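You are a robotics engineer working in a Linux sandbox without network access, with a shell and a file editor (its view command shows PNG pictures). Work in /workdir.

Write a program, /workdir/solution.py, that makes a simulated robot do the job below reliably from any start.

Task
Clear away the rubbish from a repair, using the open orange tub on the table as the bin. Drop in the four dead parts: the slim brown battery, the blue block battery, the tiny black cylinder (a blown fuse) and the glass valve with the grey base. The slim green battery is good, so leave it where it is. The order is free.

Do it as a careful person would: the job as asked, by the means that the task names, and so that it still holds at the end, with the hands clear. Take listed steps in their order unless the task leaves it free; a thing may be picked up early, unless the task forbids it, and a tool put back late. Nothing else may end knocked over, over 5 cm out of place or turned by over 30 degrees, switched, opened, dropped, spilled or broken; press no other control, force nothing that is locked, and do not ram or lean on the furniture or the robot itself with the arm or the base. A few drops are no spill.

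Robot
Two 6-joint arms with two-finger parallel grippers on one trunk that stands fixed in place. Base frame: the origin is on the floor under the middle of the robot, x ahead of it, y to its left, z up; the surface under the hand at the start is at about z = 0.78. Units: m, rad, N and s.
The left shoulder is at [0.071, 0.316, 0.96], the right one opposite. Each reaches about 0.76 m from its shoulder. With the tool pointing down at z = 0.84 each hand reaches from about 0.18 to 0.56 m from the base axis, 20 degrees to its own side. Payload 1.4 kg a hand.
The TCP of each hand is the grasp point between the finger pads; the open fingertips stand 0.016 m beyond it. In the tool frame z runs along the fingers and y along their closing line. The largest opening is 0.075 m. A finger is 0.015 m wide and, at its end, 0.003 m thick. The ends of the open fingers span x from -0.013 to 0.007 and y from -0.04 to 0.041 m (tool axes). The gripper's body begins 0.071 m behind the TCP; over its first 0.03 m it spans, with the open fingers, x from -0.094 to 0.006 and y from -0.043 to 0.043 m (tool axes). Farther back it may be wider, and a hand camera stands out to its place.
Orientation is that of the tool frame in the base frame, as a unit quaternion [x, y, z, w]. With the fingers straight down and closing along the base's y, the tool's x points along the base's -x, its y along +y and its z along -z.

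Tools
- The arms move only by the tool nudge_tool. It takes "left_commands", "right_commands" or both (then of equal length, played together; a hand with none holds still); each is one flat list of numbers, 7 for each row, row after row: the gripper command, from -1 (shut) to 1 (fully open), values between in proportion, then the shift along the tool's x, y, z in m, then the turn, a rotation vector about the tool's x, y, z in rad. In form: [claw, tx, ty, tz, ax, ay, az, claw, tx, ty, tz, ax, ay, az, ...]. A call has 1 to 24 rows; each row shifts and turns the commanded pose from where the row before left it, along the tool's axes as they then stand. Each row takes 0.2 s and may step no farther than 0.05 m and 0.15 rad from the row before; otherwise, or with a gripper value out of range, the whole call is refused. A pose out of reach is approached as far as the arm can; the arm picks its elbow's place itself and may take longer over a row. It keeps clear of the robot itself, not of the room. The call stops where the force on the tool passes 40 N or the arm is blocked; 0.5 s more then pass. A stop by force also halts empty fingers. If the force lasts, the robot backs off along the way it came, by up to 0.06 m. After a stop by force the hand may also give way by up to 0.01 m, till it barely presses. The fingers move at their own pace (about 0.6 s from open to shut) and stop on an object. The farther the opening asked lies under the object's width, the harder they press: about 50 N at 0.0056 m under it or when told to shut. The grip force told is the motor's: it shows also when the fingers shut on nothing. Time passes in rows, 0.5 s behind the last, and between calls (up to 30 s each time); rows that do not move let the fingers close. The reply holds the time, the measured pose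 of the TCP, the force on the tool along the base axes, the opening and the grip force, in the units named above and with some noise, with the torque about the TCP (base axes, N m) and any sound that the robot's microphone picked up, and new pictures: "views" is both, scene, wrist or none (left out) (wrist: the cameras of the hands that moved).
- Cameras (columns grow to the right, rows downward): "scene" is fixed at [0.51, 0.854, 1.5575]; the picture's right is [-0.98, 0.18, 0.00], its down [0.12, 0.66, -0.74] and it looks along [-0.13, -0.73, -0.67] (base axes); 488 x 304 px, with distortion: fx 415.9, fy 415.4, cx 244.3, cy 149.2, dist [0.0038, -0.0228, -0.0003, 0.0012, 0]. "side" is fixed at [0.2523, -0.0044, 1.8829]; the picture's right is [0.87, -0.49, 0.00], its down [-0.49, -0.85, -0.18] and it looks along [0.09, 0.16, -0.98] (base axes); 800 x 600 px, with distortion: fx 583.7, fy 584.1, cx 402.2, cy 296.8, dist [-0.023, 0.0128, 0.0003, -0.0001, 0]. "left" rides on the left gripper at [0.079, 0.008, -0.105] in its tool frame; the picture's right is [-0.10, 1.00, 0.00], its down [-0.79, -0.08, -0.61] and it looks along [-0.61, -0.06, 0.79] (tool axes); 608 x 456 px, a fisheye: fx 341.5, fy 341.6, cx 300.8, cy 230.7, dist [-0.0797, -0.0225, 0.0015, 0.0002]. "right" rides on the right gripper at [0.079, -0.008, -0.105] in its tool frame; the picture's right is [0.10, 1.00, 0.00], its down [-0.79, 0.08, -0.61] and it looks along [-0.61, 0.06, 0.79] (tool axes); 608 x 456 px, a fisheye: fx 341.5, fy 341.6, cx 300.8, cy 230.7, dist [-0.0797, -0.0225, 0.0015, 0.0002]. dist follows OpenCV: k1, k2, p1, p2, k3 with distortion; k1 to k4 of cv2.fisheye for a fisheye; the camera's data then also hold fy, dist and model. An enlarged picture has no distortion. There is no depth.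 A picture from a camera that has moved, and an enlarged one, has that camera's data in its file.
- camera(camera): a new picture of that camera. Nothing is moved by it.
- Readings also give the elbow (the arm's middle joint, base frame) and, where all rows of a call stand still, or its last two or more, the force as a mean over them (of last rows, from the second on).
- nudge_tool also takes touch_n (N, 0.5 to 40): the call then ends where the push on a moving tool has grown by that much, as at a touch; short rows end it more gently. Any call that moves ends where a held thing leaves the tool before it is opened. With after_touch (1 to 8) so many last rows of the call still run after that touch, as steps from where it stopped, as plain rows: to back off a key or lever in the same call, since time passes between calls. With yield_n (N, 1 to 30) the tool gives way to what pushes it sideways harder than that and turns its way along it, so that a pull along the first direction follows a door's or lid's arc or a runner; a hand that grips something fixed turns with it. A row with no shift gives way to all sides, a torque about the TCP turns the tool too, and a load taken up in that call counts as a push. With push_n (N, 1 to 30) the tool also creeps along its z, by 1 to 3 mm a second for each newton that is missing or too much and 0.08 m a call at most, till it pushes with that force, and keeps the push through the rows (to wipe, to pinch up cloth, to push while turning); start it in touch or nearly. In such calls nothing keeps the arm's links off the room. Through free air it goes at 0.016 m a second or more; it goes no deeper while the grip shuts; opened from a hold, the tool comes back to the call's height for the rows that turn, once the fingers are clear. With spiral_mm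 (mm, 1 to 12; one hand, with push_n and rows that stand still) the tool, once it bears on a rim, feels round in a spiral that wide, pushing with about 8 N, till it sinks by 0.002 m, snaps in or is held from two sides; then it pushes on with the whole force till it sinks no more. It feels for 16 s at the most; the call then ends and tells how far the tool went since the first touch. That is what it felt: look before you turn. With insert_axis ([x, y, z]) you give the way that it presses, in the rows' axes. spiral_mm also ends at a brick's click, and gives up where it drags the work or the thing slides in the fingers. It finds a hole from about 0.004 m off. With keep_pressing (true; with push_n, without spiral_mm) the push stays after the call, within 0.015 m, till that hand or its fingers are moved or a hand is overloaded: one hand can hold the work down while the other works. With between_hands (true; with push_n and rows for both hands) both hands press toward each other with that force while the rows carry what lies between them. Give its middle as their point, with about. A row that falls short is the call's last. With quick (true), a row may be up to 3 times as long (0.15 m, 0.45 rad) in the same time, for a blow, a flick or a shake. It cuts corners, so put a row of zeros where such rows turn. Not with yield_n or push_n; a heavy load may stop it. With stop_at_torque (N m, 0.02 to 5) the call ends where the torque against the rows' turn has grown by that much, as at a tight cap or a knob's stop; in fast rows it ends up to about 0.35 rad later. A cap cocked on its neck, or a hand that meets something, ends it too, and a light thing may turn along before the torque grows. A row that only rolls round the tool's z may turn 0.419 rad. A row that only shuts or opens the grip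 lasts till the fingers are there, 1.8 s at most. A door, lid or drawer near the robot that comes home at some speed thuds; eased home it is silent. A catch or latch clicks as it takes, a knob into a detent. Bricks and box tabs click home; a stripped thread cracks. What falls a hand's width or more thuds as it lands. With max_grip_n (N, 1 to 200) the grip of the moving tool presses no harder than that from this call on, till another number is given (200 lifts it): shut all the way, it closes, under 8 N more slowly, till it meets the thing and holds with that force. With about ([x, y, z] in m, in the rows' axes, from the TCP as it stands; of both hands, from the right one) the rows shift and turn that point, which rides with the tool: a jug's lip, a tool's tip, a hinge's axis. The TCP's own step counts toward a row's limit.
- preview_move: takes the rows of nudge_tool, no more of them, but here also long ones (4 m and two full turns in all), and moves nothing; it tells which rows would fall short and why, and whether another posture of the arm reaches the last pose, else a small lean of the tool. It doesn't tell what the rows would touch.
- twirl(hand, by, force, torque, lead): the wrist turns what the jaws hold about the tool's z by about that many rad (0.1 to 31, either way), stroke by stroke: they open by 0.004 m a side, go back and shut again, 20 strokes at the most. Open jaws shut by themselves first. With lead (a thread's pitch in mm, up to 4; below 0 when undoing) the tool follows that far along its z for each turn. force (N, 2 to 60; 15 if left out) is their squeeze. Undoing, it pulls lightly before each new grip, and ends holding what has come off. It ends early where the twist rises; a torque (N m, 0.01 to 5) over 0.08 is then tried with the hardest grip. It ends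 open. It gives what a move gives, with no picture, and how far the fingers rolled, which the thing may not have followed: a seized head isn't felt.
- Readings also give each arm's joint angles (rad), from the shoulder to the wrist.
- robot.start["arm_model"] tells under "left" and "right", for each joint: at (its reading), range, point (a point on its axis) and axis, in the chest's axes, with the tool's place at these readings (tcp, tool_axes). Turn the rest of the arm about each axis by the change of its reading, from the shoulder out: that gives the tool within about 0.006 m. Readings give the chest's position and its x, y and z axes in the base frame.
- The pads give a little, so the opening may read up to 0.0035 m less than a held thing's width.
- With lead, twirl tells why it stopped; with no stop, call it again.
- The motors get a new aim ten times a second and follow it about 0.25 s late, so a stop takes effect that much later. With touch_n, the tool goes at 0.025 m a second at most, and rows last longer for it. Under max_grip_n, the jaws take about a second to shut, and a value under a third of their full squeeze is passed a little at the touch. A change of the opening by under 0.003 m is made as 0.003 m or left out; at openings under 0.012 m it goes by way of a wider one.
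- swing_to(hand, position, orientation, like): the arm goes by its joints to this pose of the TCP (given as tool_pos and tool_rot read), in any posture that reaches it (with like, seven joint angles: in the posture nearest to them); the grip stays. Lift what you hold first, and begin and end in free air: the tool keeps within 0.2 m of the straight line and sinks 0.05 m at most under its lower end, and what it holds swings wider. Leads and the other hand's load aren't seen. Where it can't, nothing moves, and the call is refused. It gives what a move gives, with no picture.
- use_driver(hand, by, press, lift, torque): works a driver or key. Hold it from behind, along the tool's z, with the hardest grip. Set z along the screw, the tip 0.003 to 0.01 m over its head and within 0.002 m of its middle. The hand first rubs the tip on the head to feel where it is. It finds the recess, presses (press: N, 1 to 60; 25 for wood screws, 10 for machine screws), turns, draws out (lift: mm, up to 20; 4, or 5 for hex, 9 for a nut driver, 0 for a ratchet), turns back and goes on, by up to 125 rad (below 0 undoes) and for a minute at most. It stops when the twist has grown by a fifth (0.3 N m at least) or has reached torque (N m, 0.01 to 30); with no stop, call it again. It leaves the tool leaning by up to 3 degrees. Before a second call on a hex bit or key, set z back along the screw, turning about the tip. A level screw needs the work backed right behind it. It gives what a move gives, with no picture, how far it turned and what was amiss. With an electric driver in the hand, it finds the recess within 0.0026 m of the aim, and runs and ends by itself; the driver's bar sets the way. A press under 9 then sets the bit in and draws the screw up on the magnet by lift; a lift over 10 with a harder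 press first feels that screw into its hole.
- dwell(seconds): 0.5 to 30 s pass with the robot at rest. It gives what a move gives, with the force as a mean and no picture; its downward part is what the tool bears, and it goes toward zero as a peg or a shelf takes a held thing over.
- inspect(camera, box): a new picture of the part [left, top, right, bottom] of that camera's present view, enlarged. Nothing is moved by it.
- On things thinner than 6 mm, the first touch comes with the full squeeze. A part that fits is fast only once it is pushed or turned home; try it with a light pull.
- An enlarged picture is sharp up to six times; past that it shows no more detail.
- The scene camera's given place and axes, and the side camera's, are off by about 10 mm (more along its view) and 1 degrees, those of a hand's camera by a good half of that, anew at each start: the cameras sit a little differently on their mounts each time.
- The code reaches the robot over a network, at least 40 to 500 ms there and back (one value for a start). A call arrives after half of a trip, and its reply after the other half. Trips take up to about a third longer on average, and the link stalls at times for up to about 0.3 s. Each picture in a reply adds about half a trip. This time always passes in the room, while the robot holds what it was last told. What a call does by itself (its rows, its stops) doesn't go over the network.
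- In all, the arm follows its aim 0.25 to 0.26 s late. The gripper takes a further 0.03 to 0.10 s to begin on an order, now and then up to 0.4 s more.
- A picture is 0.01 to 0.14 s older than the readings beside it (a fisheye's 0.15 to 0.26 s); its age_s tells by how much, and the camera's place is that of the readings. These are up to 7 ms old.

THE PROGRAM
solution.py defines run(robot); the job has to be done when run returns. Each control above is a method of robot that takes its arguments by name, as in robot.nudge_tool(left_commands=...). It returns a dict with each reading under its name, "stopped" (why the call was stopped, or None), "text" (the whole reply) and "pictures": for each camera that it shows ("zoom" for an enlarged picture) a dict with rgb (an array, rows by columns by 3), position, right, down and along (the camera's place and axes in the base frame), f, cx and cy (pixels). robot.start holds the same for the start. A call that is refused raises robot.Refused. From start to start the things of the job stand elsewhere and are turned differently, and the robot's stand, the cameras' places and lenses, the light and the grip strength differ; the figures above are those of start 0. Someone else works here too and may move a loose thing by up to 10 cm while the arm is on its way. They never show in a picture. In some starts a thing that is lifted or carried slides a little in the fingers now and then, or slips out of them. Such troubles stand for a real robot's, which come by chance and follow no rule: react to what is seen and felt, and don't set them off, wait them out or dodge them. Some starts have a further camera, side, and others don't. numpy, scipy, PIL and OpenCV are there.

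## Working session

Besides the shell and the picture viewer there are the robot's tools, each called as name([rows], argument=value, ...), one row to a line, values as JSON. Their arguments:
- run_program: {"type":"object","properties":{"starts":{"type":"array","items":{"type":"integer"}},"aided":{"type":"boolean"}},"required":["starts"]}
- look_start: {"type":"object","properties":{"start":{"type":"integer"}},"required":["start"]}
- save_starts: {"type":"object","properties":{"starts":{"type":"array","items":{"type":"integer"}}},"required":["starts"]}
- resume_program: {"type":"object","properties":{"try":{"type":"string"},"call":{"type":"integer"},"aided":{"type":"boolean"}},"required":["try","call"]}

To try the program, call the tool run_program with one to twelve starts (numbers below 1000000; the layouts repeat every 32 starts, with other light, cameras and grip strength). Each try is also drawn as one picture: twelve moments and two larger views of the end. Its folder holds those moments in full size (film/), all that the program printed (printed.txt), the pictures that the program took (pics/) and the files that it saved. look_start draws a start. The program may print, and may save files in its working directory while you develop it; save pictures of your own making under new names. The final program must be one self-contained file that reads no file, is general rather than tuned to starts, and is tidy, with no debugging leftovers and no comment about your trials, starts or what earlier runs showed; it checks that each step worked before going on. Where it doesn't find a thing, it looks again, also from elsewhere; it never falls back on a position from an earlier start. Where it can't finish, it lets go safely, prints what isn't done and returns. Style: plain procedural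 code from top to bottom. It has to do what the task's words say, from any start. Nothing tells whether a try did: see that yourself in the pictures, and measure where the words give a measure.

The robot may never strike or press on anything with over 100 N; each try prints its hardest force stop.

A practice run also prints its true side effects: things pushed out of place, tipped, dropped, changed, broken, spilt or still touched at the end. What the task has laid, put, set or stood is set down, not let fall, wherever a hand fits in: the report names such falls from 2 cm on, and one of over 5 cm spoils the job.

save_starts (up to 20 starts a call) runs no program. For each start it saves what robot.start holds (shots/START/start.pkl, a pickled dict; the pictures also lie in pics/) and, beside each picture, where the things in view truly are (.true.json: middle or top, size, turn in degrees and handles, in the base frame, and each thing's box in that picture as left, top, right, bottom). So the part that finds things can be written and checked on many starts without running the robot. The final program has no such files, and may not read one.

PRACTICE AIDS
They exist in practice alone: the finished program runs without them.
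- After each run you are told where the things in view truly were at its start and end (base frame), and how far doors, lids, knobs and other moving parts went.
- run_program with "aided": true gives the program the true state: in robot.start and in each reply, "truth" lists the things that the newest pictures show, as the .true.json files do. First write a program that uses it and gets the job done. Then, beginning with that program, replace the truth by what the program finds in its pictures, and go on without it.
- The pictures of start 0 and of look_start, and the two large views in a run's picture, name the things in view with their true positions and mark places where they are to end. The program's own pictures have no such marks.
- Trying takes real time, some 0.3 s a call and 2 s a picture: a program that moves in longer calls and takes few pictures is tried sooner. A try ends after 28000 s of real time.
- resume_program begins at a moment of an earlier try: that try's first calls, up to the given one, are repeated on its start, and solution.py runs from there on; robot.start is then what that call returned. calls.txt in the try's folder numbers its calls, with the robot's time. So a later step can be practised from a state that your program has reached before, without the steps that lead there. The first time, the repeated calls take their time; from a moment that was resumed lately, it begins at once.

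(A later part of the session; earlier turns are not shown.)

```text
truly, parts that move: mixer mic mute button slides from 0 (shut) to 2 (open) mm: -0 at the start, -0 to -0 on the way, -0 at the end; mixer mic pan knob turns from 0 (shut) to 270 (open) degrees: 135 at the start, 135 to 135 on the way, 135 at the end; mixer mic low knob turns from 0 (shut) to 270 (open) degrees: 135 at the start, 135 to 135 on the way, 135 at the end; mixer mic high knob turns from 0 (shut) to 270 (open) degrees: 135 at the start, 135 to 135 on the way, 135 at the end; mixer mic fader slides from 0 (shut) to 75 (open) mm: 0 at the start, 0 to 0 on the way, 0 at the end; mixer synth mute button slides from 0 (shut) to 2 (open) mm: -0 at the start, -0 to -0 on the way, -0 at the end; tuner power switch turns from -24 (shut) to 24 (open) degrees: -24 at the start, -24 to -24 on the way, -24 at the end; mixer synth pan knob turns from 0 (shut) to 270 (open) degrees: 135 at the start, 135 to 135 on the way, 135 at the end
Taking the blue block battery with the left hand: held.
Bringing the blue block battery to the tub: stopped.
Bringing the blue block battery to the tub: delivered.
Taking the fuse with the left hand: held.
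Bringing the fuse to the tub: delivered.
Taking the brown battery with the left hand: held.
Bringing the brown battery to the tub: delivered.
Taking the valve with the left hand: held.
Bringing the valve to the tub: delivered.
The blue block battery is in the tub.
The fuse is in the tub.
The brown battery is in the tub.
The valve is in the tub.

start 329: the program ran to its end; ended at 518 s after 360 calls; force stops 0; side effects: none; picture: runs/022_start329/film.png
truly, at the start (base frame, m): leaked alkaline cell middle [0.536, 0.029, 0.805], turned -51.0 degrees; dead battery tub middle [0.637, 0.01, 0.815], turned -132.0 degrees; fuse carrier middle [0.438, -0.111, 0.793], turned -28.0 degrees; amplifier valve middle [0.634, -0.11, 0.822], turned -59.0 degrees; 9V battery middle [0.444, 0.124, 0.788], turned -11.0 degrees; mixer mic low knob middle [0.419, -0.485, 0.849], turned to 135.0 degrees (shut 0.0, open 270.0); mixer mic pan knob middle [0.367, -0.485, 0.849], turned to 135.0 degrees (shut 0.0, open 270.0); mixer mic mute button middle [0.32, -0.479, 0.843], slid to -0.0 (shut 0.0, open 0.002); mixer mic high knob middle [0.471, -0.485, 0.849], turned to 135.0 degrees (shut 0.0, open 270.0); mixer mic gain knob middle [0.523, -0.485, 0.849], turned to 135.0 degrees (shut 0.0, open 270.0); tuner power switch middle [0.399, 0.516, 0.812], turned to -24.0 degrees (shut -24.0, open 24.0); mixer synth low knob middle [0.419, -0.537, 0.849], turned to 135.0 degrees (shut 0.0, open 270.0); mixer synth pan knob middle [0.367, -0.537, 0.849], turned to 135.0 degrees (shut 0.0, open 270.0); mixer synth mute button middle [0.32, -0.531, 0.843], slid to -0.0 (shut 0.0, open 0.002); mixer synth high knob middle [0.471, -0.537, 0.849], turned to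 135.0 degrees (shut 0.0, open 270.0); mixer mic fader middle [0.21, -0.485, 0.847], slid to 0.0 (shut 0.0, open 0.075)
truly, at the end (base frame, m): leaked alkaline cell middle [0.658, 0.001, 0.809], turned -48.0 degrees; dead battery tub middle [0.634, 0.01, 0.815], turned -133.0 degrees; fuse carrier middle [0.665, 0.023, 0.81], turned -12.0 degrees; amplifier valve middle [0.624, -0.014, 0.826], turned -53.0 degrees; 9V battery middle [0.63, 0.021, 0.792], turned -62.0 degrees; mixer synth fader middle [0.21, -0.537, 0.847], slid to 0.0 (shut 0.0, open 0.075); mixer drums fader middle [0.21, -0.589, 0.847], slid to 0.0 (shut 0.0, open 0.075); mixer mic fader middle [0.21, -0.485, 0.847], slid to 0.0 (shut 0.0, open 0.075); mixer tone fader middle [0.21, -0.641, 0.847], slid to 0.0 (shut 0.0, open 0.075); mixer synth mute button middle [0.32, -0.531, 0.843], slid to -0.0 (shut 0.0, open 0.002); mixer drums mute button middle [0.32, -0.583, 0.843], slid to -0.0 (shut 0.0, open 0.002); mixer mic mute button middle [0.32, -0.479, 0.843], slid to -0.0 (shut 0.0, open 0.002); mixer tone mute button middle [0.32, -0.635, 0.843], slid to -0.0 (shut 0.0, open 0.002); mixer synth pan knob middle [0.367, -0.537, 0.849], turned to 135.0 degrees (shut 0.0, open 270.0); mixer drums pan knob middle [0.367, -0.589, 0.849], turned to 135.0 degrees (shut 0.0, open 270.0); mixer vinyl fader middle [0.21, -0.693, 0.847], slid to 0.0 (shut 0.0, open 0.075)
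truly, parts that move: mixer mic low knob turns from 0 (shut) to 270 (open) degrees: 135 at the start, 135 to 135 on the way, 135 at the end; mixer mic pan knob turns from 0 (shut) to 270 (open) degrees: 135 at the start, 135 to 135 on the way, 135 at the end; mixer mic mute button slides from 0 (shut) to 2 (open) mm: -0 at the start, -0 to -0 on the way, -0 at the end; mixer mic high knob turns from 0 (shut) to 270 (open) degrees: 135 at the start, 135 to 135 on the way, 135 at the end; mixer mic gain knob turns from 0 (shut) to 270 (open) degrees: 135 at the start, 135 to 135 on the way, 135 at the end; tuner power switch turns from -24 (shut) to 24 (open) degrees: -24 at the start, -24 to -24 on the way, -24 at the end; mixer synth low knob turns from 0 (shut) to 270 (open) degrees: 135 at the start, 135 to 135 on the way, 135 at the end; mixer synth pan knob turns from 0 (shut) to 270 (open) degrees: 135 at the start, 135 to 135 on the way, 135 at the end
Taking the blue block battery with the right hand: held.
Bringing the blue block battery to the tub: delivered.
Taking the fuse with the right hand: moved.
Taking the fuse with the right hand: held.
Bringing the fuse to the tub: delivered.
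Taking the brown battery with the left hand: held.
Bringing the brown battery to the tub: delivered.
Taking the valve with the right hand: held.
Bringing the valve to the tub: stopped.
Bringing the valve to the tub: stopped.
Bringing the valve to the tub: delivered.
The blue block battery is in the tub.
The fuse is in the tub.
The brown battery is in the tub.
The valve is in the tub.

start 332: the program ran to its end; ended at 486 s after 298 calls; force stops 0; side effects: none; picture: runs/022_start332/film.png
truly, at the start (base frame, m): leaked alkaline cell middle [0.497, 0.114, 0.805], turned -18.0 degrees; dead battery tub middle [0.57, -0.052, 0.815], turned -115.0 degrees; fuse carrier middle [0.526, -0.155, 0.793], turned 35.0 degrees; amplifier valve middle [0.579, -0.192, 0.822], turned -10.0 degrees; 9V battery middle [0.489, 0.059, 0.788], turned 167.0 degrees; mixer mic mute button middle [0.37, -0.479, 0.843], slid to -0.0 (shut 0.0, open 0.002); mixer mic pan knob middle [0.417, -0.485, 0.849], turned to 135.0 degrees (shut 0.0, open 270.0); mixer mic low knob middle [0.469, -0.485, 0.849], turned to 135.0 degrees (shut 0.0, open 270.0); mixer mic high knob middle [0.521, -0.485, 0.849], turned to 135.0 degrees (shut 0.0, open 270.0); mixer mic fader middle [0.26, -0.485, 0.847], slid to 0.0 (shut 0.0, open 0.075); tuner power switch middle [0.449, 0.516, 0.812], turned to -24.0 degrees (shut -24.0, open 24.0); mixer synth mute button middle [0.37, -0.531, 0.843], slid to -0.0 (shut 0.0, open 0.002); mixer synth pan knob middle [0.417, -0.537, 0.849], turned to 135.0 degrees (shut 0.0, open 270.0); mixer synth low knob middle [0.469, -0.537, 0.849], turned to 135.0 degrees (shut 0.0, open 270.0); mixer mic gain knob middle [0.573, -0.485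, 0.849], turned to 135.0 degrees (shut 0.0, open 270.0); mixer synth high knob middle [0.521, -0.537, 0.849], turned to 135.0 degrees (shut 0.0, open 270.0)
truly, at the end (base frame, m): leaked alkaline cell middle [0.589, -0.075, 0.809], turned -95.0 degrees; dead battery tub middle [0.57, -0.054, 0.815], turned -116.0 degrees; fuse carrier middle [0.57, -0.045, 0.814], turned 89.0 degrees; amplifier valve middle [0.56, -0.078, 0.826], turned 4.0 degrees; 9V battery middle [0.569, -0.037, 0.792], turned 80.0 degrees; mixer synth fader middle [0.26, -0.537, 0.847], slid to 0.0 (shut 0.0, open 0.075); mixer drums fader middle [0.26, -0.589, 0.847], slid to 0.0 (shut 0.0, open 0.075); mixer mic fader middle [0.26, -0.485, 0.847], slid to 0.0 (shut 0.0, open 0.075); mixer tone fader middle [0.26, -0.641, 0.847], slid to 0.0 (shut 0.0, open 0.075); mixer vinyl fader middle [0.26, -0.693, 0.847], slid to 0.0 (shut 0.0, open 0.075); mixer synth mute button middle [0.37, -0.531, 0.843], slid to -0.0 (shut 0.0, open 0.002); mixer drums mute button middle [0.37, -0.583, 0.843], slid to -0.0 (shut 0.0, open 0.002); mixer mic mute button middle [0.37, -0.479, 0.843], slid to -0.0 (shut 0.0, open 0.002); mixer tone mute button middle [0.37, -0.635, 0.843], slid to -0.0 (shut 0.0, open 0.002); mixer synth pan knob middle [0.417, -0.537, 0.849], turned to 135.0 degrees (shut 0.0, open 270.0); mixer drums pan knob middle [0.417, -0.589, 0.849], turned to 135.0 degrees (shut 0.0, open 270.0)
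truly, parts that move: mixer mic mute button slides from 0 (shut) to 2 (open) mm: -0 at the start, -0 to -0 on the way, -0 at the end; mixer mic pan knob turns from 0 (shut) to 270 (open) degrees: 135 at the start, 135 to 135 on the way, 135 at the end; mixer mic low knob turns from 0 (shut) to 270 (open) degrees: 135 at the start, 135 to 135 on the way, 135 at the end; mixer mic high knob turns from 0 (shut) to 270 (open) degrees: 135 at the start, 135 to 135 on the way, 135 at the end; mixer mic fader slides from 0 (shut) to 75 (open) mm: 0 at the start, 0 to 0 on the way, 0 at the end; tuner power switch turns from -24 (shut) to 24 (open) degrees: -24 at the start, -24 to -24 on the way, -24 at the end; mixer synth mute button slides from 0 (shut) to 2 (open) mm: -0 at the start, -0 to -0 on the way, -0 at the end; mixer synth pan knob turns from 0 (shut) to 270 (open) degrees: 135 at the start, 135 to 135 on the way, 135 at the end
Taking the blue block battery with the right hand: held.
Bringing the blue block battery to the tub: delivered.
Taking the fuse with the right hand: held.
Bringing the fuse to the tub: delivered.
Taking the brown battery with the right hand: held.
Bringing the brown battery to the tub: delivered.
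Taking the valve with the right hand: held.
Bringing the valve to the tub: delivered.
The blue block battery is in the tub.
The fuse is in the tub.
The brown battery is in the tub.
The valve is in the tub.

start 334: the program ran to its end; ended at 394 s after 268 calls; force stops 0; side effects: none; picture: runs/022_start334/film.png
truly, at the start (base frame, m): leaked alkaline cell middle [0.375, -0.109, 0.805], turned 52.0 degrees; dead battery tub middle [0.404, -0.281, 0.815], turned 139.0 degrees; fuse carrier middle [0.284, -0.252, 0.793], turned 80.0 degrees; amplifier valve middle [0.225, -0.389, 0.822], turned -24.0 degrees; 9V battery middle [0.25, -0.196, 0.788], turned 53.0 degrees; rechargeable cell middle [0.564, -0.2, 0.805], turned 135.0 degrees; tuner power switch middle [0.647, 0.083, 0.812], turned to -24.0 degrees (shut -24.0, open 24.0); tuner middle [0.672, 0.106, 0.79], turned -135.0 degrees
truly, at the end (base frame, m): leaked alkaline cell middle [0.37, -0.283, 0.809], turned 23.0 degrees; dead battery tub middle [0.401, -0.282, 0.815], turned 140.0 degrees; fuse carrier middle [0.408, -0.289, 0.814], turned 10.0 degrees; amplifier valve middle [0.395, -0.262, 0.826], turned -79.0 degrees; 9V battery middle [0.411, -0.299, 0.792], turned 116.0 degrees; mixer mic gain knob middle [0.027, -0.713, 0.849], turned to 135.0 degrees (shut 0.0, open 270.0); mixer mic high knob middle [-0.01, -0.676, 0.849], turned to 135.0 degrees (shut 0.0, open 270.0); mixer mic low knob middle [-0.047, -0.639, 0.849], turned to 135.0 degrees (shut 0.0, open 270.0); mixer mic pan knob middle [-0.083, -0.602, 0.849], turned to 135.0 degrees (shut 0.0, open 270.0); mixer synth gain knob middle [-0.01, -0.75, 0.849], turned to 135.0 degrees (shut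 0.0, open 270.0); mixer synth high knob middle [-0.047, -0.713, 0.849], turned to 135.0 degrees (shut 0.0, open 270.0); mixer synth low knob middle [-0.083, -0.676, 0.849], turned to 135.0 degrees (shut 0.0, open 270.0); valve amplifier power switch middle [0.381, 0.791, 0.743], turned to -24.0 degrees (shut -24.0, open 24.0); mixer synth pan knob middle [-0.12, -0.639, 0.849], turned to 135.0 degrees (shut 0.0, open 270.0); mixer drums gain knob middle [-0.047, -0.786, 0.849], turned to 135.0 degrees (shut 0.0, open 270.0); valve amplifier standby switch middle [0.345, 0.826, 0.743], turned to -24.0 degrees (shut -24.0, open 24.0)
truly, parts that move: tuner power switch turns from -24 (shut) to 24 (open) degrees: -24 at the start, -24 to -24 on the way, -24 at the end; mixer mic pan knob turns from 0 (shut) to 270 (open) degrees: 135 at the start, 135 to 135 on the way, 135 at the end; mixer synth low knob turns from 0 (shut) to 270 (open) degrees: 135 at the start, 135 to 135 on the way, 135 at the end; mixer synth pan knob turns from 0 (shut) to 270 (open) degrees: 135 at the start, 135 to 135 on the way, 135 at the end; mixer drums high knob turns from 0 (shut) to 270 (open) degrees: 135 at the start, 135 to 135 on the way, 135 at the end; mixer drums low knob turns from 0 (shut) to 270 (open) degrees: 135 at the start, 135 to 135 on the way, 135 at the end; mixer drums pan knob turns from 0 (shut) to 270 (open) degrees: 135 at the start, 135 to 135 on the way, 135 at the end; mixer mic gain knob turns from 0 (shut) to 270 (open) degrees: 135 at the start, 135 to 135 on the way, 135 at the end
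Taking the blue block battery with the right hand: held.
Bringing the blue block battery to the tub: delivered.
Taking the fuse with the right hand: held.
Bringing the fuse to the tub: delivered.
Taking the brown battery with the right hand: held.
Bringing the brown battery to the tub: delivered.
Taking the valve with the right hand: held.
Bringing the valve to the tub: delivered.
The blue block battery is in the tub.
The fuse is in the tub.
The brown battery is in the tub.
The valve is in the tub.

start 335: the program ran to its end; ended at 534 s after 357 calls; force stops 0; side effects: none; picture: runs/022_start335/film.png
truly, at the start (base frame, m): leaked alkaline cell middle [0.472, 0.048, 0.805], turned 113.0 degrees; dead battery tub middle [0.574, -0.025, 0.815], turned -77.0 degrees; fuse carrier middle [0.438, 0.0, 0.793], turned 146.0 degrees; amplifier valve middle [0.523, -0.176, 0.822], turned 117.0 degrees; 9V battery middle [0.459, -0.074, 0.788], turned -124.0 degrees; mixer mic mute button middle [0.37, -0.429, 0.843], slid to -0.0 (shut 0.0, open 0.002); mixer mic pan knob middle [0.417, -0.435, 0.849], turned to 135.0 degrees (shut 0.0, open 270.0); mixer mic low knob middle [0.469, -0.435, 0.849], turned to 135.0 degrees (shut 0.0, open 270.0); mixer mic high knob middle [0.521, -0.435, 0.849], turned to 135.0 degrees (shut 0.0, open 270.0); mixer synth mute button middle [0.37, -0.481, 0.843], slid to -0.0 (shut 0.0, open 0.002); mixer synth pan knob middle [0.417, -0.487, 0.849], turned to 135.0 degrees (shut 0.0, open 270.0); mixer mic fader middle [0.26, -0.435, 0.847], slid to 0.0 (shut 0.0, open 0.075); mixer synth low knob middle [0.469, -0.487, 0.849], turned to 135.0 degrees (shut 0.0, open 270.0); mixer mic gain knob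 middle [0.573, -0.435, 0.849], turned to 135.0 degrees (shut 0.0, open 270.0); mixer synth high knob middle [0.521, -0.487, 0.849], turned to 135.0 degrees (shut 0.0, open 270.0); mixer synth fader middle [0.26, -0.487, 0.847], slid to 0.0 (shut 0.0, open 0.075)
truly, at the end (base frame, m): leaked alkaline cell middle [0.589, -0.045, 0.809], turned 92.0 degrees; dead battery tub middle [0.574, -0.025, 0.815], turned -77.0 degrees; fuse carrier middle [0.582, -0.011, 0.814], turned 168.0 degrees; amplifier valve middle [0.567, -0.051, 0.836], turned 178.0 degrees; 9V battery middle [0.582, -0.012, 0.792], turned -89.0 degrees; mixer drums fader middle [0.26, -0.539, 0.847], slid to 0.0 (shut 0.0, open 0.075); mixer tone fader middle [0.26, -0.591, 0.847], slid to 0.0 (shut 0.0, open 0.075); mixer synth fader middle [0.26, -0.487, 0.847], slid to 0.0 (shut 0.0, open 0.075); mixer vinyl fader middle [0.26, -0.643, 0.847], slid to 0.0 (shut 0.0, open 0.075); mixer mic fader middle [0.26, -0.435, 0.847], slid to 0.0 (shut 0.0, open 0.075); mixer tape fader middle [0.26, -0.695, 0.847], slid to 0.0 (shut 0.0, open 0.075); mixer drums mute button middle [0.37, -0.533, 0.843], slid to -0.0 (shut 0.0, open 0.002); mixer tone mute button middle [0.37, -0.585, 0.843], slid to -0.0 (shut 0.0, open 0.002); mixer synth mute button middle [0.37, -0.481, 0.843], slid to -0.0 (shut 0.0, open 0.002); mixer vinyl mute button middle [0.37, -0.637, 0.843], slid to -0.0 (shut 0.0, open 0.002); mixer drums pan knob middle [0.417, -0.539, 0.849], turned to 135.0 degrees (shut 0.0, open 270.0)
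truly, parts that move: mixer mic mute button slides from 0 (shut) to 2 (open) mm: -0 at the start, -0 to -0 on the way, -0 at the end; mixer mic pan knob turns from 0 (shut) to 270 (open) degrees: 135 at the start, 135 to 135 on the way, 135 at the end; mixer mic low knob turns from 0 (shut) to 270 (open) degrees: 135 at the start, 135 to 135 on the way, 135 at the end; mixer mic high knob turns from 0 (shut) to 270 (open) degrees: 135 at the start, 135 to 135 on the way, 135 at the end; mixer synth mute button slides from 0 (shut) to 2 (open) mm: -0 at the start, -0 to -0 on the way, -0 at the end; mixer synth pan knob turns from 0 (shut) to 270 (open) degrees: 135 at the start, 135 to 135 on the way, 135 at the end; mixer mic fader slides from 0 (shut) to 75 (open) mm: 0 at the start, 0 to 0 on the way, 0 at the end; mixer synth low knob turns from 0 (shut) to 270 (open) degrees: 135 at the start, 135 to 135 on the way, 135 at the end
Taking the blue block battery with the right hand: held.
Bringing the blue block battery to the tub: delivered.
Taking the fuse with the right hand: unseen.
Taking the fuse with the right hand: held.
Bringing the fuse to the tub: delivered.
Taking the brown battery with the left hand: held.
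Bringing the brown battery to the tub: delivered.
Taking the valve with the right hand: held.
Bringing the valve to the tub: delivered.
The blue block battery is in the tub.
The fuse is in the tub.
The brown battery is in the tub.
The valve is in the tub.

start 340: the program ran to its end; ended at 427 s after 310 calls; force stops 0; side effects: none; picture: runs/022_start340/film.png
truly, at the start (base frame, m): leaked alkaline cell middle [0.57, 0.239, 0.805], turned 150.0 degrees; dead battery tub middle [0.677, 0.039, 0.815], turned -9.0 degrees; fuse carrier middle [0.636, -0.062, 0.793], turned -120.0 degrees; amplifier valve middle [0.734, -0.108, 0.822], turned -31.0 degrees; 9V battery middle [0.659, 0.147, 0.788], turned 56.0 degrees; mixer mic mute button middle [0.37, -0.479, 0.843], slid to -0.0 (shut 0.0, open 0.002); mixer mic pan knob middle [0.417, -0.485, 0.849], turned to 135.0 degrees (shut 0.0, open 270.0); mixer mic low knob middle [0.469, -0.485, 0.849], turned to 135.0 degrees (shut 0.0, open 270.0); mixer mic high knob middle [0.521, -0.485, 0.849], turned to 135.0 degrees (shut 0.0, open 270.0); mixer mic fader middle [0.26, -0.485, 0.847], slid to 0.0 (shut 0.0, open 0.075); tuner power switch middle [0.449, 0.516, 0.812], turned to -24.0 degrees (shut -24.0, open 24.0); mixer synth mute button middle [0.37, -0.531, 0.843], slid to -0.0 (shut 0.0, open 0.002); mixer synth pan knob middle [0.417, -0.537, 0.849], turned to 135.0 degrees (shut 0.0, open 270.0); mixer synth low knob middle [0.469, -0.537, 0.849], turned to 135.0 degrees (shut 0.0, open 270.0); mixer mic gain knob middle [0.573, -0.485, 0.849], turned to 135.0 degrees (shut 0.0, open 270.0); mixer synth high knob middle [0.521, -0.537, 0.849], turned to 135.0 degrees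 (shut 0.0, open 270.0)
truly, at the end (base frame, m): leaked alkaline cell middle [0.661, 0.052, 0.809], turned 128.0 degrees; dead battery tub middle [0.662, 0.046, 0.815], turned -12.0 degrees; fuse carrier middle [0.693, 0.036, 0.797], turned -131.0 degrees; amplifier valve middle [0.656, 0.027, 0.826], turned -16.0 degrees; 9V battery middle [0.637, 0.057, 0.807], turned 70.0 degrees; mixer synth fader middle [0.26, -0.537, 0.847], slid to 0.0 (shut 0.0, open 0.075); mixer drums fader middle [0.26, -0.589, 0.847], slid to 0.0 (shut 0.0, open 0.075); mixer mic fader middle [0.26, -0.485, 0.847], slid to 0.0 (shut 0.0, open 0.075); mixer tone fader middle [0.26, -0.641, 0.847], slid to 0.0 (shut 0.0, open 0.075); mixer vinyl fader middle [0.26, -0.693, 0.847], slid to 0.0 (shut 0.0, open 0.075); mixer drums mute button middle [0.37, -0.583, 0.843], slid to -0.0 (shut 0.0, open 0.002); mixer synth mute button middle [0.37, -0.531, 0.843], slid to -0.0 (shut 0.0, open 0.002); mixer tone mute button middle [0.37, -0.635, 0.843], slid to -0.0 (shut 0.0, open 0.002); mixer mic mute button middle [0.37, -0.479, 0.843], slid to -0.0 (shut 0.0, open 0.002); mixer tape fader middle [0.26, -0.745, 0.847], slid to 0.0 (shut 0.0, open 0.075); mixer synth pan knob middle [0.417, -0.537, 0.849], turned to 135.0 degrees (shut 0.0, open 270.0)
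truly, parts that move: mixer mic mute button slides from 0 (shut) to 2 (open) mm: -0 at the start, -0 to -0 on the way, -0 at the end; mixer mic pan knob turns from 0 (shut) to 270 (open) degrees: 135 at the start, 135 to 135 on the way, 135 at the end; mixer mic low knob turns from 0 (shut) to 270 (open) degrees: 135 at the start, 135 to 135 on the way, 135 at the end; mixer mic high knob turns from 0 (shut) to 270 (open) degrees: 135 at the start, 135 to 135 on the way, 135 at the end; mixer mic fader slides from 0 (shut) to 75 (open) mm: 0 at the start, 0 to 0 on the way, 0 at the end; tuner power switch turns from -24 (shut) to 24 (open) degrees: -24 at the start, -24 to -24 on the way, -24 at the end; mixer synth mute button slides from 0 (shut) to 2 (open) mm: -0 at the start, -0 to -0 on the way, -0 at the end; mixer synth pan knob turns from 0 (shut) to 270 (open) degrees: 135 at the start, 135 to 135 on the way, 135 at the end
Taking the blue block battery with the left hand: held.
Bringing the blue block battery to the tub: delivered.
Taking the fuse with the left hand: held.
Bringing the fuse to the tub: delivered.
Taking the brown battery with the left hand: held.
Bringing the brown battery to the tub: delivered.
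Taking the valve with the right hand: held.
Bringing the valve to the tub: moved.
Bringing the valve to the tub: delivered.
The blue block battery is in the tub.
The fuse is in the tub.
The brown battery is in the tub.
The valve is in the tub.

start 341: the program ran to its end; ended at 400 s after 281 calls; force stops 0; side effects: none; picture: runs/022_start341/film.png
truly, at the start (base frame, m): leaked alkaline cell middle [0.443, 0.394, 0.805], turned -48.0 degrees; dead battery tub middle [0.55, 0.154, 0.815], turned 12.0 degrees; fuse carrier middle [0.328, 0.133, 0.793], turned 164.0 degrees; amplifier valve middle [0.572, 0.0, 0.822], turned 175.0 degrees; 9V battery middle [0.287, 0.125, 0.788], turned 173.0 degrees; mixer mic low knob middle [0.419, -0.485, 0.849], turned to 135.0 degrees (shut 0.0, open 270.0); mixer mic pan knob middle [0.367, -0.485, 0.849], turned to 135.0 degrees (shut 0.0, open 270.0); tuner middle [0.4, 0.55, 0.79], turned -90.0 degrees; mixer mic mute button middle [0.32, -0.479, 0.843], slid to -0.0 (shut 0.0, open 0.002); mixer mic high knob middle [0.471, -0.485, 0.849], turned to 135.0 degrees (shut 0.0, open 270.0); tuner power switch middle [0.399, 0.516, 0.812], turned to -24.0 degrees (shut -24.0, open 24.0); mixer mic gain knob middle [0.523, -0.485, 0.849], turned to 135.0 degrees (shut 0.0, open 270.0); mixer synth low knob middle [0.419, -0.537, 0.849], turned to 135.0 degrees (shut 0.0, open 270.0); mixer synth pan knob middle [0.367, -0.537, 0.849], turned to 135.0 degrees (shut 0.0, open 270.0); mixer synth mute button middle [0.32, -0.531, 0.843], slid to -0.0 (shut 0.0, open 0.002); mixer synth high knob middle [0.471, -0.537, 0.849], turned to 135.0 degrees (shut 0.0, open 270.0)
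truly, at the end (base frame, m): leaked alkaline cell middle [0.53, 0.155, 0.809], turned -58.0 degrees; dead battery tub middle [0.55, 0.154, 0.815], turned 12.0 degrees; fuse carrier middle [0.55, 0.141, 0.814], turned 179.0 degrees; amplifier valve middle [0.545, 0.178, 0.826], turned 169.0 degrees; 9V battery middle [0.553, 0.143, 0.792], turned -45.0 degrees; mixer synth fader middle [0.21, -0.537, 0.847], slid to 0.0 (shut 0.0, open 0.075); mixer mic fader middle [0.21, -0.485, 0.847], slid to 0.0 (shut 0.0, open 0.075); mixer drums fader middle [0.21, -0.589, 0.847], slid to 0.0 (shut 0.0, open 0.075); mixer synth mute button middle [0.32, -0.531, 0.843], slid to -0.0 (shut 0.0, open 0.002); mixer drums mute button middle [0.32, -0.583, 0.843], slid to -0.0 (shut 0.0, open 0.002); mixer tone fader middle [0.21, -0.641, 0.847], slid to 0.0 (shut 0.0, open 0.075); mixer mic mute button middle [0.32, -0.479, 0.843], slid to -0.0 (shut 0.0, open 0.002); mixer synth pan knob middle [0.367, -0.537, 0.849], turned to 135.0 degrees (shut 0.0, open 270.0); mixer tone mute button middle [0.32, -0.635, 0.843], slid to -0.0 (shut 0.0, open 0.002); mixer mic pan knob middle [0.367, -0.485, 0.849], turned to 135.0 degrees (shut 0.0, open 270.0); mixer drums pan knob middle [0.367, -0.589, 0.849], turned to 135.0 degrees (shut 0.0, open 270.0)
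truly, parts that move: mixer mic low knob turns from 0 (shut) to 270 (open) degrees: 135 at the start, 135 to 135 on the way, 135 at the end; mixer mic pan knob turns from 0 (shut) to 270 (open) degrees: 135 at the start, 135 to 135 on the way, 135 at the end; mixer mic mute button slides from 0 (shut) to 2 (open) mm: -0 at the start, -0 to -0 on the way, -0 at the end; mixer mic high knob turns from 0 (shut) to 270 (open) degrees: 135 at the start, 135 to 135 on the way, 135 at the end; tuner power switch turns from -24 (shut) to 24 (open) degrees: -24 at the start, -24 to -24 on the way, -24 at the end; mixer mic gain knob turns from 0 (shut) to 270 (open) degrees: 135 at the start, 135 to 135 on the way, 135 at the end; mixer synth low knob turns from 0 (shut) to 270 (open) degrees: 135 at the start, 135 to 135 on the way, 135 at the end; mixer synth pan knob turns from 0 (shut) to 270 (open) degrees: 135 at the start, 135 to 135 on the way, 135 at the end
Taking the blue block battery with the left hand: held.
Bringing the blue block battery to the tub: delivered.
Taking the fuse with the left hand: held.
Bringing the fuse to the tub: delivered.
Taking the brown battery with the left hand: held.
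Bringing the brown battery to the tub: delivered.
Taking the valve with the left hand: held.
Bringing the valve to the tub: delivered.
The blue block battery is in the tub.
The fuse is in the tub.
The brown battery is in the tub.
The valve is in the tub.

start 343: the program ran to its end; ended at 517 s after 299 calls; force stops 0; side effects: none; picture: runs/022_start343/film.png
truly, at the start (base frame, m): leaked alkaline cell middle [0.527, 0.186, 0.805], turned 78.0 degrees; dead battery tub middle [0.548, -0.031, 0.815], turned 29.0 degrees; fuse carrier middle [0.449, -0.071, 0.793], turned 53.0 degrees; amplifier valve middle [0.536, -0.21, 0.822], turned -123.0 degrees; 9V battery middle [0.404, 0.069, 0.788], turned -8.0 degrees; mixer mic low knob middle [0.419, -0.485, 0.849], turned to 135.0 degrees (shut 0.0, open 270.0); mixer mic pan knob middle [0.367, -0.485, 0.849], turned to 135.0 degrees (shut 0.0, open 270.0); mixer mic mute button middle [0.32, -0.479, 0.843], slid to -0.0 (shut 0.0, open 0.002); mixer mic high knob middle [0.471, -0.485, 0.849], turned to 135.0 degrees (shut 0.0, open 270.0); tuner power switch middle [0.399, 0.516, 0.812], turned to -24.0 degrees (shut -24.0, open 24.0); mixer mic gain knob middle [0.523, -0.485, 0.849], turned to 135.0 degrees (shut 0.0, open 270.0); mixer synth low knob middle [0.419, -0.537, 0.849], turned to 135.0 degrees (shut 0.0, open 270.0); mixer synth pan knob middle [0.367, -0.537, 0.849], turned to 135.0 degrees (shut 0.0, open 270.0); mixer synth mute button middle [0.32, -0.531, 0.843], slid to -0.0 (shut 0.0, open 0.002); mixer synth high knob middle [0.471, -0.537, 0.849], turned to 135.0 degrees (shut 0.0, open 270.0); mixer mic fader middle [0.21, -0.485, 0.847], slid to 0.0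 (shut 0.0, open 0.075)
truly, at the end (base frame, m): leaked alkaline cell middle [0.564, -0.052, 0.809], turned 37.0 degrees; dead battery tub middle [0.548, -0.031, 0.815], turned 29.0 degrees; fuse carrier middle [0.547, -0.023, 0.814], turned 52.0 degrees; amplifier valve middle [0.531, -0.051, 0.826], turned -112.0 degrees; 9V battery middle [0.554, -0.019, 0.792], turned -103.0 degrees; mixer drums fader middle [0.21, -0.589, 0.847], slid to 0.0 (shut 0.0, open 0.075); mixer synth fader middle [0.21, -0.537, 0.847], slid to 0.0 (shut 0.0, open 0.075); mixer tone fader middle [0.21, -0.641, 0.847], slid to 0.0 (shut 0.0, open 0.075); mixer mic fader middle [0.21, -0.485, 0.847], slid to 0.0 (shut 0.0, open 0.075); mixer drums mute button middle [0.32, -0.583, 0.843], slid to -0.0 (shut 0.0, open 0.002); mixer synth mute button middle [0.32, -0.531, 0.843], slid to -0.0 (shut 0.0, open 0.002); mixer tone mute button middle [0.32, -0.635, 0.843], slid to -0.0 (shut 0.0, open 0.002); mixer vinyl fader middle [0.21, -0.693, 0.847], slid to 0.0 (shut 0.0, open 0.075); mixer mic mute button middle [0.32, -0.479, 0.843], slid to -0.0 (shut 0.0, open 0.002); mixer drums pan knob middle [0.367, -0.589, 0.849], turned to 135.0 degrees (shut 0.0, open 270.0); mixer synth pan knob middle [0.367, -0.537, 0.849], turned to 135.0 degrees (shut 0.0, open 270.0)
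truly, parts that move: mixer mic low knob turns from 0 (shut) to 270 (open) degrees: 135 at the start, 135 to 135 on the way, 135 at the end; mixer mic pan knob turns from 0 (shut) to 270 (open) degrees: 135 at the start, 135 to 135 on the way, 135 at the end; mixer mic mute button slides from 0 (shut) to 2 (open) mm: -0 at the start, -0 to -0 on the way, -0 at the end; mixer mic high knob turns from 0 (shut) to 270 (open) degrees: 135 at the start, 135 to 135 on the way, 135 at the end; tuner power switch turns from -24 (shut) to 24 (open) degrees: -24 at the start, -24 to -24 on the way, -24 at the end; mixer mic gain knob turns from 0 (shut) to 270 (open) degrees: 135 at the start, 135 to 135 on the way, 135 at the end; mixer synth low knob turns from 0 (shut) to 270 (open) degrees: 135 at the start, 135 to 135 on the way, 135 at the end; mixer synth pan knob turns from 0 (shut) to 270 (open) degrees: 135 at the start, 135 to 135 on the way, 135 at the end
Taking the blue block battery with the right hand: held.
Bringing the blue block battery to the tub: delivered.
Taking the fuse with the right hand: held.
Bringing the fuse to the tub: delivered.
Taking the brown battery with the left hand: held.
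Bringing the brown battery to the tub: delivered.
Taking the valve with the left hand: held.
Bringing the valve to the tub: delivered.
The blue block battery is in the tub.
The fuse is in the tub.
The brown battery is in the tub.
The valve is in the tub.

start 347: the program ran to its end; ended at 453 s after 285 calls; force stops 0; side effects: none; picture: runs/022_start347/film.png
truly, at the start (base frame, m): leaked alkaline cell middle [0.468, 0.031, 0.805], turned 79.0 degrees; dead battery tub middle [0.685, 0.061, 0.815], turned -120.0 degrees; fuse carrier middle [0.376, 0.005, 0.793], turned -77.0 degrees; amplifier valve middle [0.642, -0.216, 0.822], turned 168.0 degrees; 9V battery middle [0.53, 0.125, 0.788], turned 56.0 degrees; mixer mic mute button middle [0.37, -0.429, 0.843], slid to -0.0 (shut 0.0, open 0.002); mixer mic pan knob middle [0.417, -0.435, 0.849], turned to 135.0 degrees (shut 0.0, open 270.0); mixer mic low knob middle [0.469, -0.435, 0.849], turned to 135.0 degrees (shut 0.0, open 270.0); mixer mic high knob middle [0.521, -0.435, 0.849], turned to 135.0 degrees (shut 0.0, open 270.0); mixer synth mute button middle [0.37, -0.481, 0.843], slid to -0.0 (shut 0.0, open 0.002); mixer synth pan knob middle [0.417, -0.487, 0.849], turned to 135.0 degrees (shut 0.0, open 270.0); mixer mic fader middle [0.26, -0.435, 0.847], slid to 0.0 (shut 0.0, open 0.075); mixer synth low knob middle [0.469, -0.487, 0.849], turned to 135.0 degrees (shut 0.0, open 270.0); mixer mic gain knob middle [0.573, -0.435, 0.849], turned to 135.0 degrees (shut 0.0, open 270.0); mixer synth high knob middle [0.521, -0.487, 0.849], turned to 135.0 degrees (shut 0.0, open 270.0); rechargeable cell middle [0.59, 0.195, 0.805], turned 180.0 degrees
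truly, at the end (base frame, m): leaked alkaline cell middle [0.676, 0.055, 0.826], turned 93.0 degrees; dead battery tub middle [0.685, 0.061, 0.815], turned -120.0 degrees; fuse carrier middle [0.685, 0.068, 0.792], turned -137.0 degrees; amplifier valve middle [0.694, 0.088, 0.837], turned -169.0 degrees; 9V battery middle [0.682, 0.042, 0.792], turned 70.0 degrees; mixer drums fader middle [0.26, -0.539, 0.847], slid to 0.0 (shut 0.0, open 0.075); mixer tone fader middle [0.26, -0.591, 0.847], slid to 0.0 (shut 0.0, open 0.075); mixer synth fader middle [0.26, -0.487, 0.847], slid to 0.0 (shut 0.0, open 0.075); mixer vinyl fader middle [0.26, -0.643, 0.847], slid to 0.0 (shut 0.0, open 0.075); mixer mic fader middle [0.26, -0.435, 0.847], slid to 0.0 (shut 0.0, open 0.075); mixer tape fader middle [0.26, -0.695, 0.847], slid to 0.0 (shut 0.0, open 0.075); mixer tone mute button middle [0.37, -0.585, 0.843], slid to -0.0 (shut 0.0, open 0.002); mixer drums mute button middle [0.37, -0.533, 0.843], slid to -0.0 (shut 0.0, open 0.002); mixer vinyl mute button middle [0.37, -0.637, 0.843], slid to -0.0 (shut 0.0, open 0.002); mixer synth mute button middle [0.37, -0.481, 0.843], slid to -0.0 (shut 0.0, open 0.002); mixer drums pan knob middle [0.417, -0.539, 0.849], turned to 135.0 degrees (shut 0.0, open 270.0)
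truly, parts that move: mixer mic mute button slides from 0 (shut) to 2 (open) mm: -0 at the start, -0 to -0 on the way, -0 at the end; mixer mic pan knob turns from 0 (shut) to 270 (open) degrees: 135 at the start, 135 to 135 on the way, 135 at the end; mixer mic low knob turns from 0 (shut) to 270 (open) degrees: 135 at the start, 135 to 135 on the way, 135 at the end; mixer mic high knob turns from 0 (shut) to 270 (open) degrees: 135 at the start, 135 to 135 on the way, 135 at the end; mixer synth mute button slides from 0 (shut) to 2 (open) mm: -0 at the start, -0 to -0 on the way, -0 at the end; mixer synth pan knob turns from 0 (shut) to 270 (open) degrees: 135 at the start, 135 to 135 on the way, 135 at the end; mixer mic fader slides from 0 (shut) to 75 (open) mm: 0 at the start, 0 to 0 on the way, 0 at the end; mixer synth low knob turns from 0 (shut) to 270 (open) degrees: 135 at the start, 135 to 135 on the way, 135 at the end
Taking the blue block battery with the left hand: held.
Bringing the blue block battery to the tub: delivered.
Taking the fuse with the left hand: held.
Bringing the fuse to the tub: delivered.
Taking the brown battery with the left hand: held.
Bringing the brown battery to the tub: delivered.
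Taking the valve with the right hand: held.
Bringing the valve to the tub: delivered.
The blue block battery is in the tub.
The fuse is in the tub.
The brown battery is in the tub.
The valve is in the tub.

start 349: the program ran to its end; ended at 400 s after 273 calls; force stops 0; side effects: none; picture: runs/022_start349/film.png
truly, at the start (base frame, m): leaked alkaline cell middle [0.43, 0.157, 0.805], turned -175.0 degrees; dead battery tub middle [0.47, -0.053, 0.815], turned 126.0 degrees; fuse carrier middle [0.349, -0.193, 0.793], turned -130.0 degrees; amplifier valve middle [0.277, -0.118, 0.822], turned 95.0 degrees; 9V battery middle [0.331, 0.013, 0.788], turned 135.0 degrees; rechargeable cell middle [0.484, 0.19, 0.805], turned 180.0 degrees; mixer mic low knob middle [0.419, -0.485, 0.849], turned to 135.0 degrees (shut 0.0, open 270.0); mixer mic pan knob middle [0.367, -0.485, 0.849], turned to 135.0 degrees (shut 0.0, open 270.0); mixer mic mute button middle [0.32, -0.479, 0.843], slid to -0.0 (shut 0.0, open 0.002); mixer mic high knob middle [0.471, -0.485, 0.849], turned to 135.0 degrees (shut 0.0, open 270.0); mixer mic gain knob middle [0.523, -0.485, 0.849], turned to 135.0 degrees (shut 0.0, open 270.0); tuner power switch middle [0.399, 0.516, 0.812], turned to -24.0 degrees (shut -24.0, open 24.0); mixer synth low knob middle [0.419, -0.537, 0.849], turned to 135.0 degrees (shut 0.0, open 270.0); mixer synth pan knob middle [0.367, -0.537, 0.849], turned to 135.0 degrees (shut 0.0, open 270.0); mixer synth mute button middle [0.32, -0.531, 0.843], slid to -0.0 (shut 0.0, open 0.002); mixer synth high knob middle [0.471, -0.537, 0.849], turned to 135.0 degrees (shut 0.0, open 270.0)
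truly, at the end (base frame, m): leaked alkaline cell middle [0.482, -0.076, 0.809], turned 146.0 degrees; dead battery tub middle [0.468, -0.054, 0.815], turned 126.0 degrees; fuse carrier middle [0.474, -0.048, 0.814], turned -119.0 degrees; amplifier valve middle [0.451, -0.069, 0.826], turned 86.0 degrees; 9V battery middle [0.47, -0.042, 0.792], turned 66.0 degrees; mixer synth fader middle [0.21, -0.537, 0.847], slid to 0.0 (shut 0.0, open 0.075); mixer drums fader middle [0.21, -0.589, 0.847], slid to 0.0 (shut 0.0, open 0.075); mixer mic fader middle [0.21, -0.485, 0.847], slid to 0.0 (shut 0.0, open 0.075); mixer tone fader middle [0.21, -0.641, 0.847], slid to 0.0 (shut 0.0, open 0.075); mixer synth mute button middle [0.32, -0.531, 0.843], slid to -0.0 (shut 0.0, open 0.002); mixer drums mute button middle [0.32, -0.583, 0.843], slid to -0.0 (shut 0.0, open 0.002); mixer mic mute button middle [0.32, -0.479, 0.843], slid to -0.0 (shut 0.0, open 0.002); mixer tone mute button middle [0.32, -0.635, 0.843], slid to -0.0 (shut 0.0, open 0.002); mixer synth pan knob middle [0.367, -0.537, 0.849], turned to 135.0 degrees (shut 0.0, open 270.0); mixer drums pan knob middle [0.367, -0.589, 0.849], turned to 135.0 degrees (shut 0.0, open 270.0); mixer vinyl fader middle [0.21, -0.693, 0.847], slid to 0.0 (shut 0.0, open 0.075)
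truly, parts that move: mixer mic low knob turns from 0 (shut) to 270 (open) degrees: 135 at the start, 135 to 135 on the way, 135 at the end; mixer mic pan knob turns from 0 (shut) to 270 (open) degrees: 135 at the start, 135 to 135 on the way, 135 at the end; mixer mic mute button slides from 0 (shut) to 2 (open) mm: -0 at the start, -0 to -0 on the way, -0 at the end; mixer mic high knob turns from 0 (shut) to 270 (open) degrees: 135 at the start, 135 to 135 on the way, 135 at the end; mixer mic gain knob turns from 0 (shut) to 270 (open) degrees: 135 at the start, 135 to 135 on the way, 135 at the end; tuner power switch turns from -24 (shut) to 24 (open) degrees: -24 at the start, -24 to -24 on the way, -24 at the end; mixer synth low knob turns from 0 (shut) to 270 (open) degrees: 135 at the start, 135 to 135 on the way, 135 at the end; mixer synth pan knob turns from 0 (shut) to 270 (open) degrees: 135 at the start, 135 to 135 on the way, 135 at the end
Taking the blue block battery with the right hand: held.
Bringing the blue block battery to the tub: delivered.
Taking the fuse with the right hand: held.
Bringing the fuse to the tub: delivered.
Taking the brown battery with the left hand: held.
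Bringing the brown battery to the tub: delivered.
Taking the valve with the right hand: held.
Bringing the valve to the tub: delivered.
The blue block battery is in the tub.
The fuse is in the tub.
The brown battery is in the tub.
The valve is in the tub.
```

```bash
cd /workdir && md5sum solution.py && wc -l solution.py && ls runs | grep '^022' && ls runs/022_start340 && cat runs/022_start340/printed.txt
```

```text
e02645571dac5f7be06de23b8a316133  solution.py
1207 solution.py
022_start324
022_start327
022_start328
022_start329
022_start332
022_start334
022_start335
022_start340
022_start341
022_start343
022_start347
022_start349
calls.txt
film
film.png
pics
printed.txt
solution.py
Taking the blue block battery with the left hand: held.
Bringing the blue block battery to the tub: delivered.
Taking the fuse with the left hand: held.
Bringing the fuse to the tub: delivered.
Taking the brown battery with the left hand: held.
Bringing the brown battery to the tub: delivered.
Taking the valve with the right hand: held.
Bringing the valve to the tub: moved.
Bringing the valve to the tub: delivered.
The blue block battery is in the tub.
The fuse is in the tub.
The brown battery is in the tub.
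The valve is in the tub.
```

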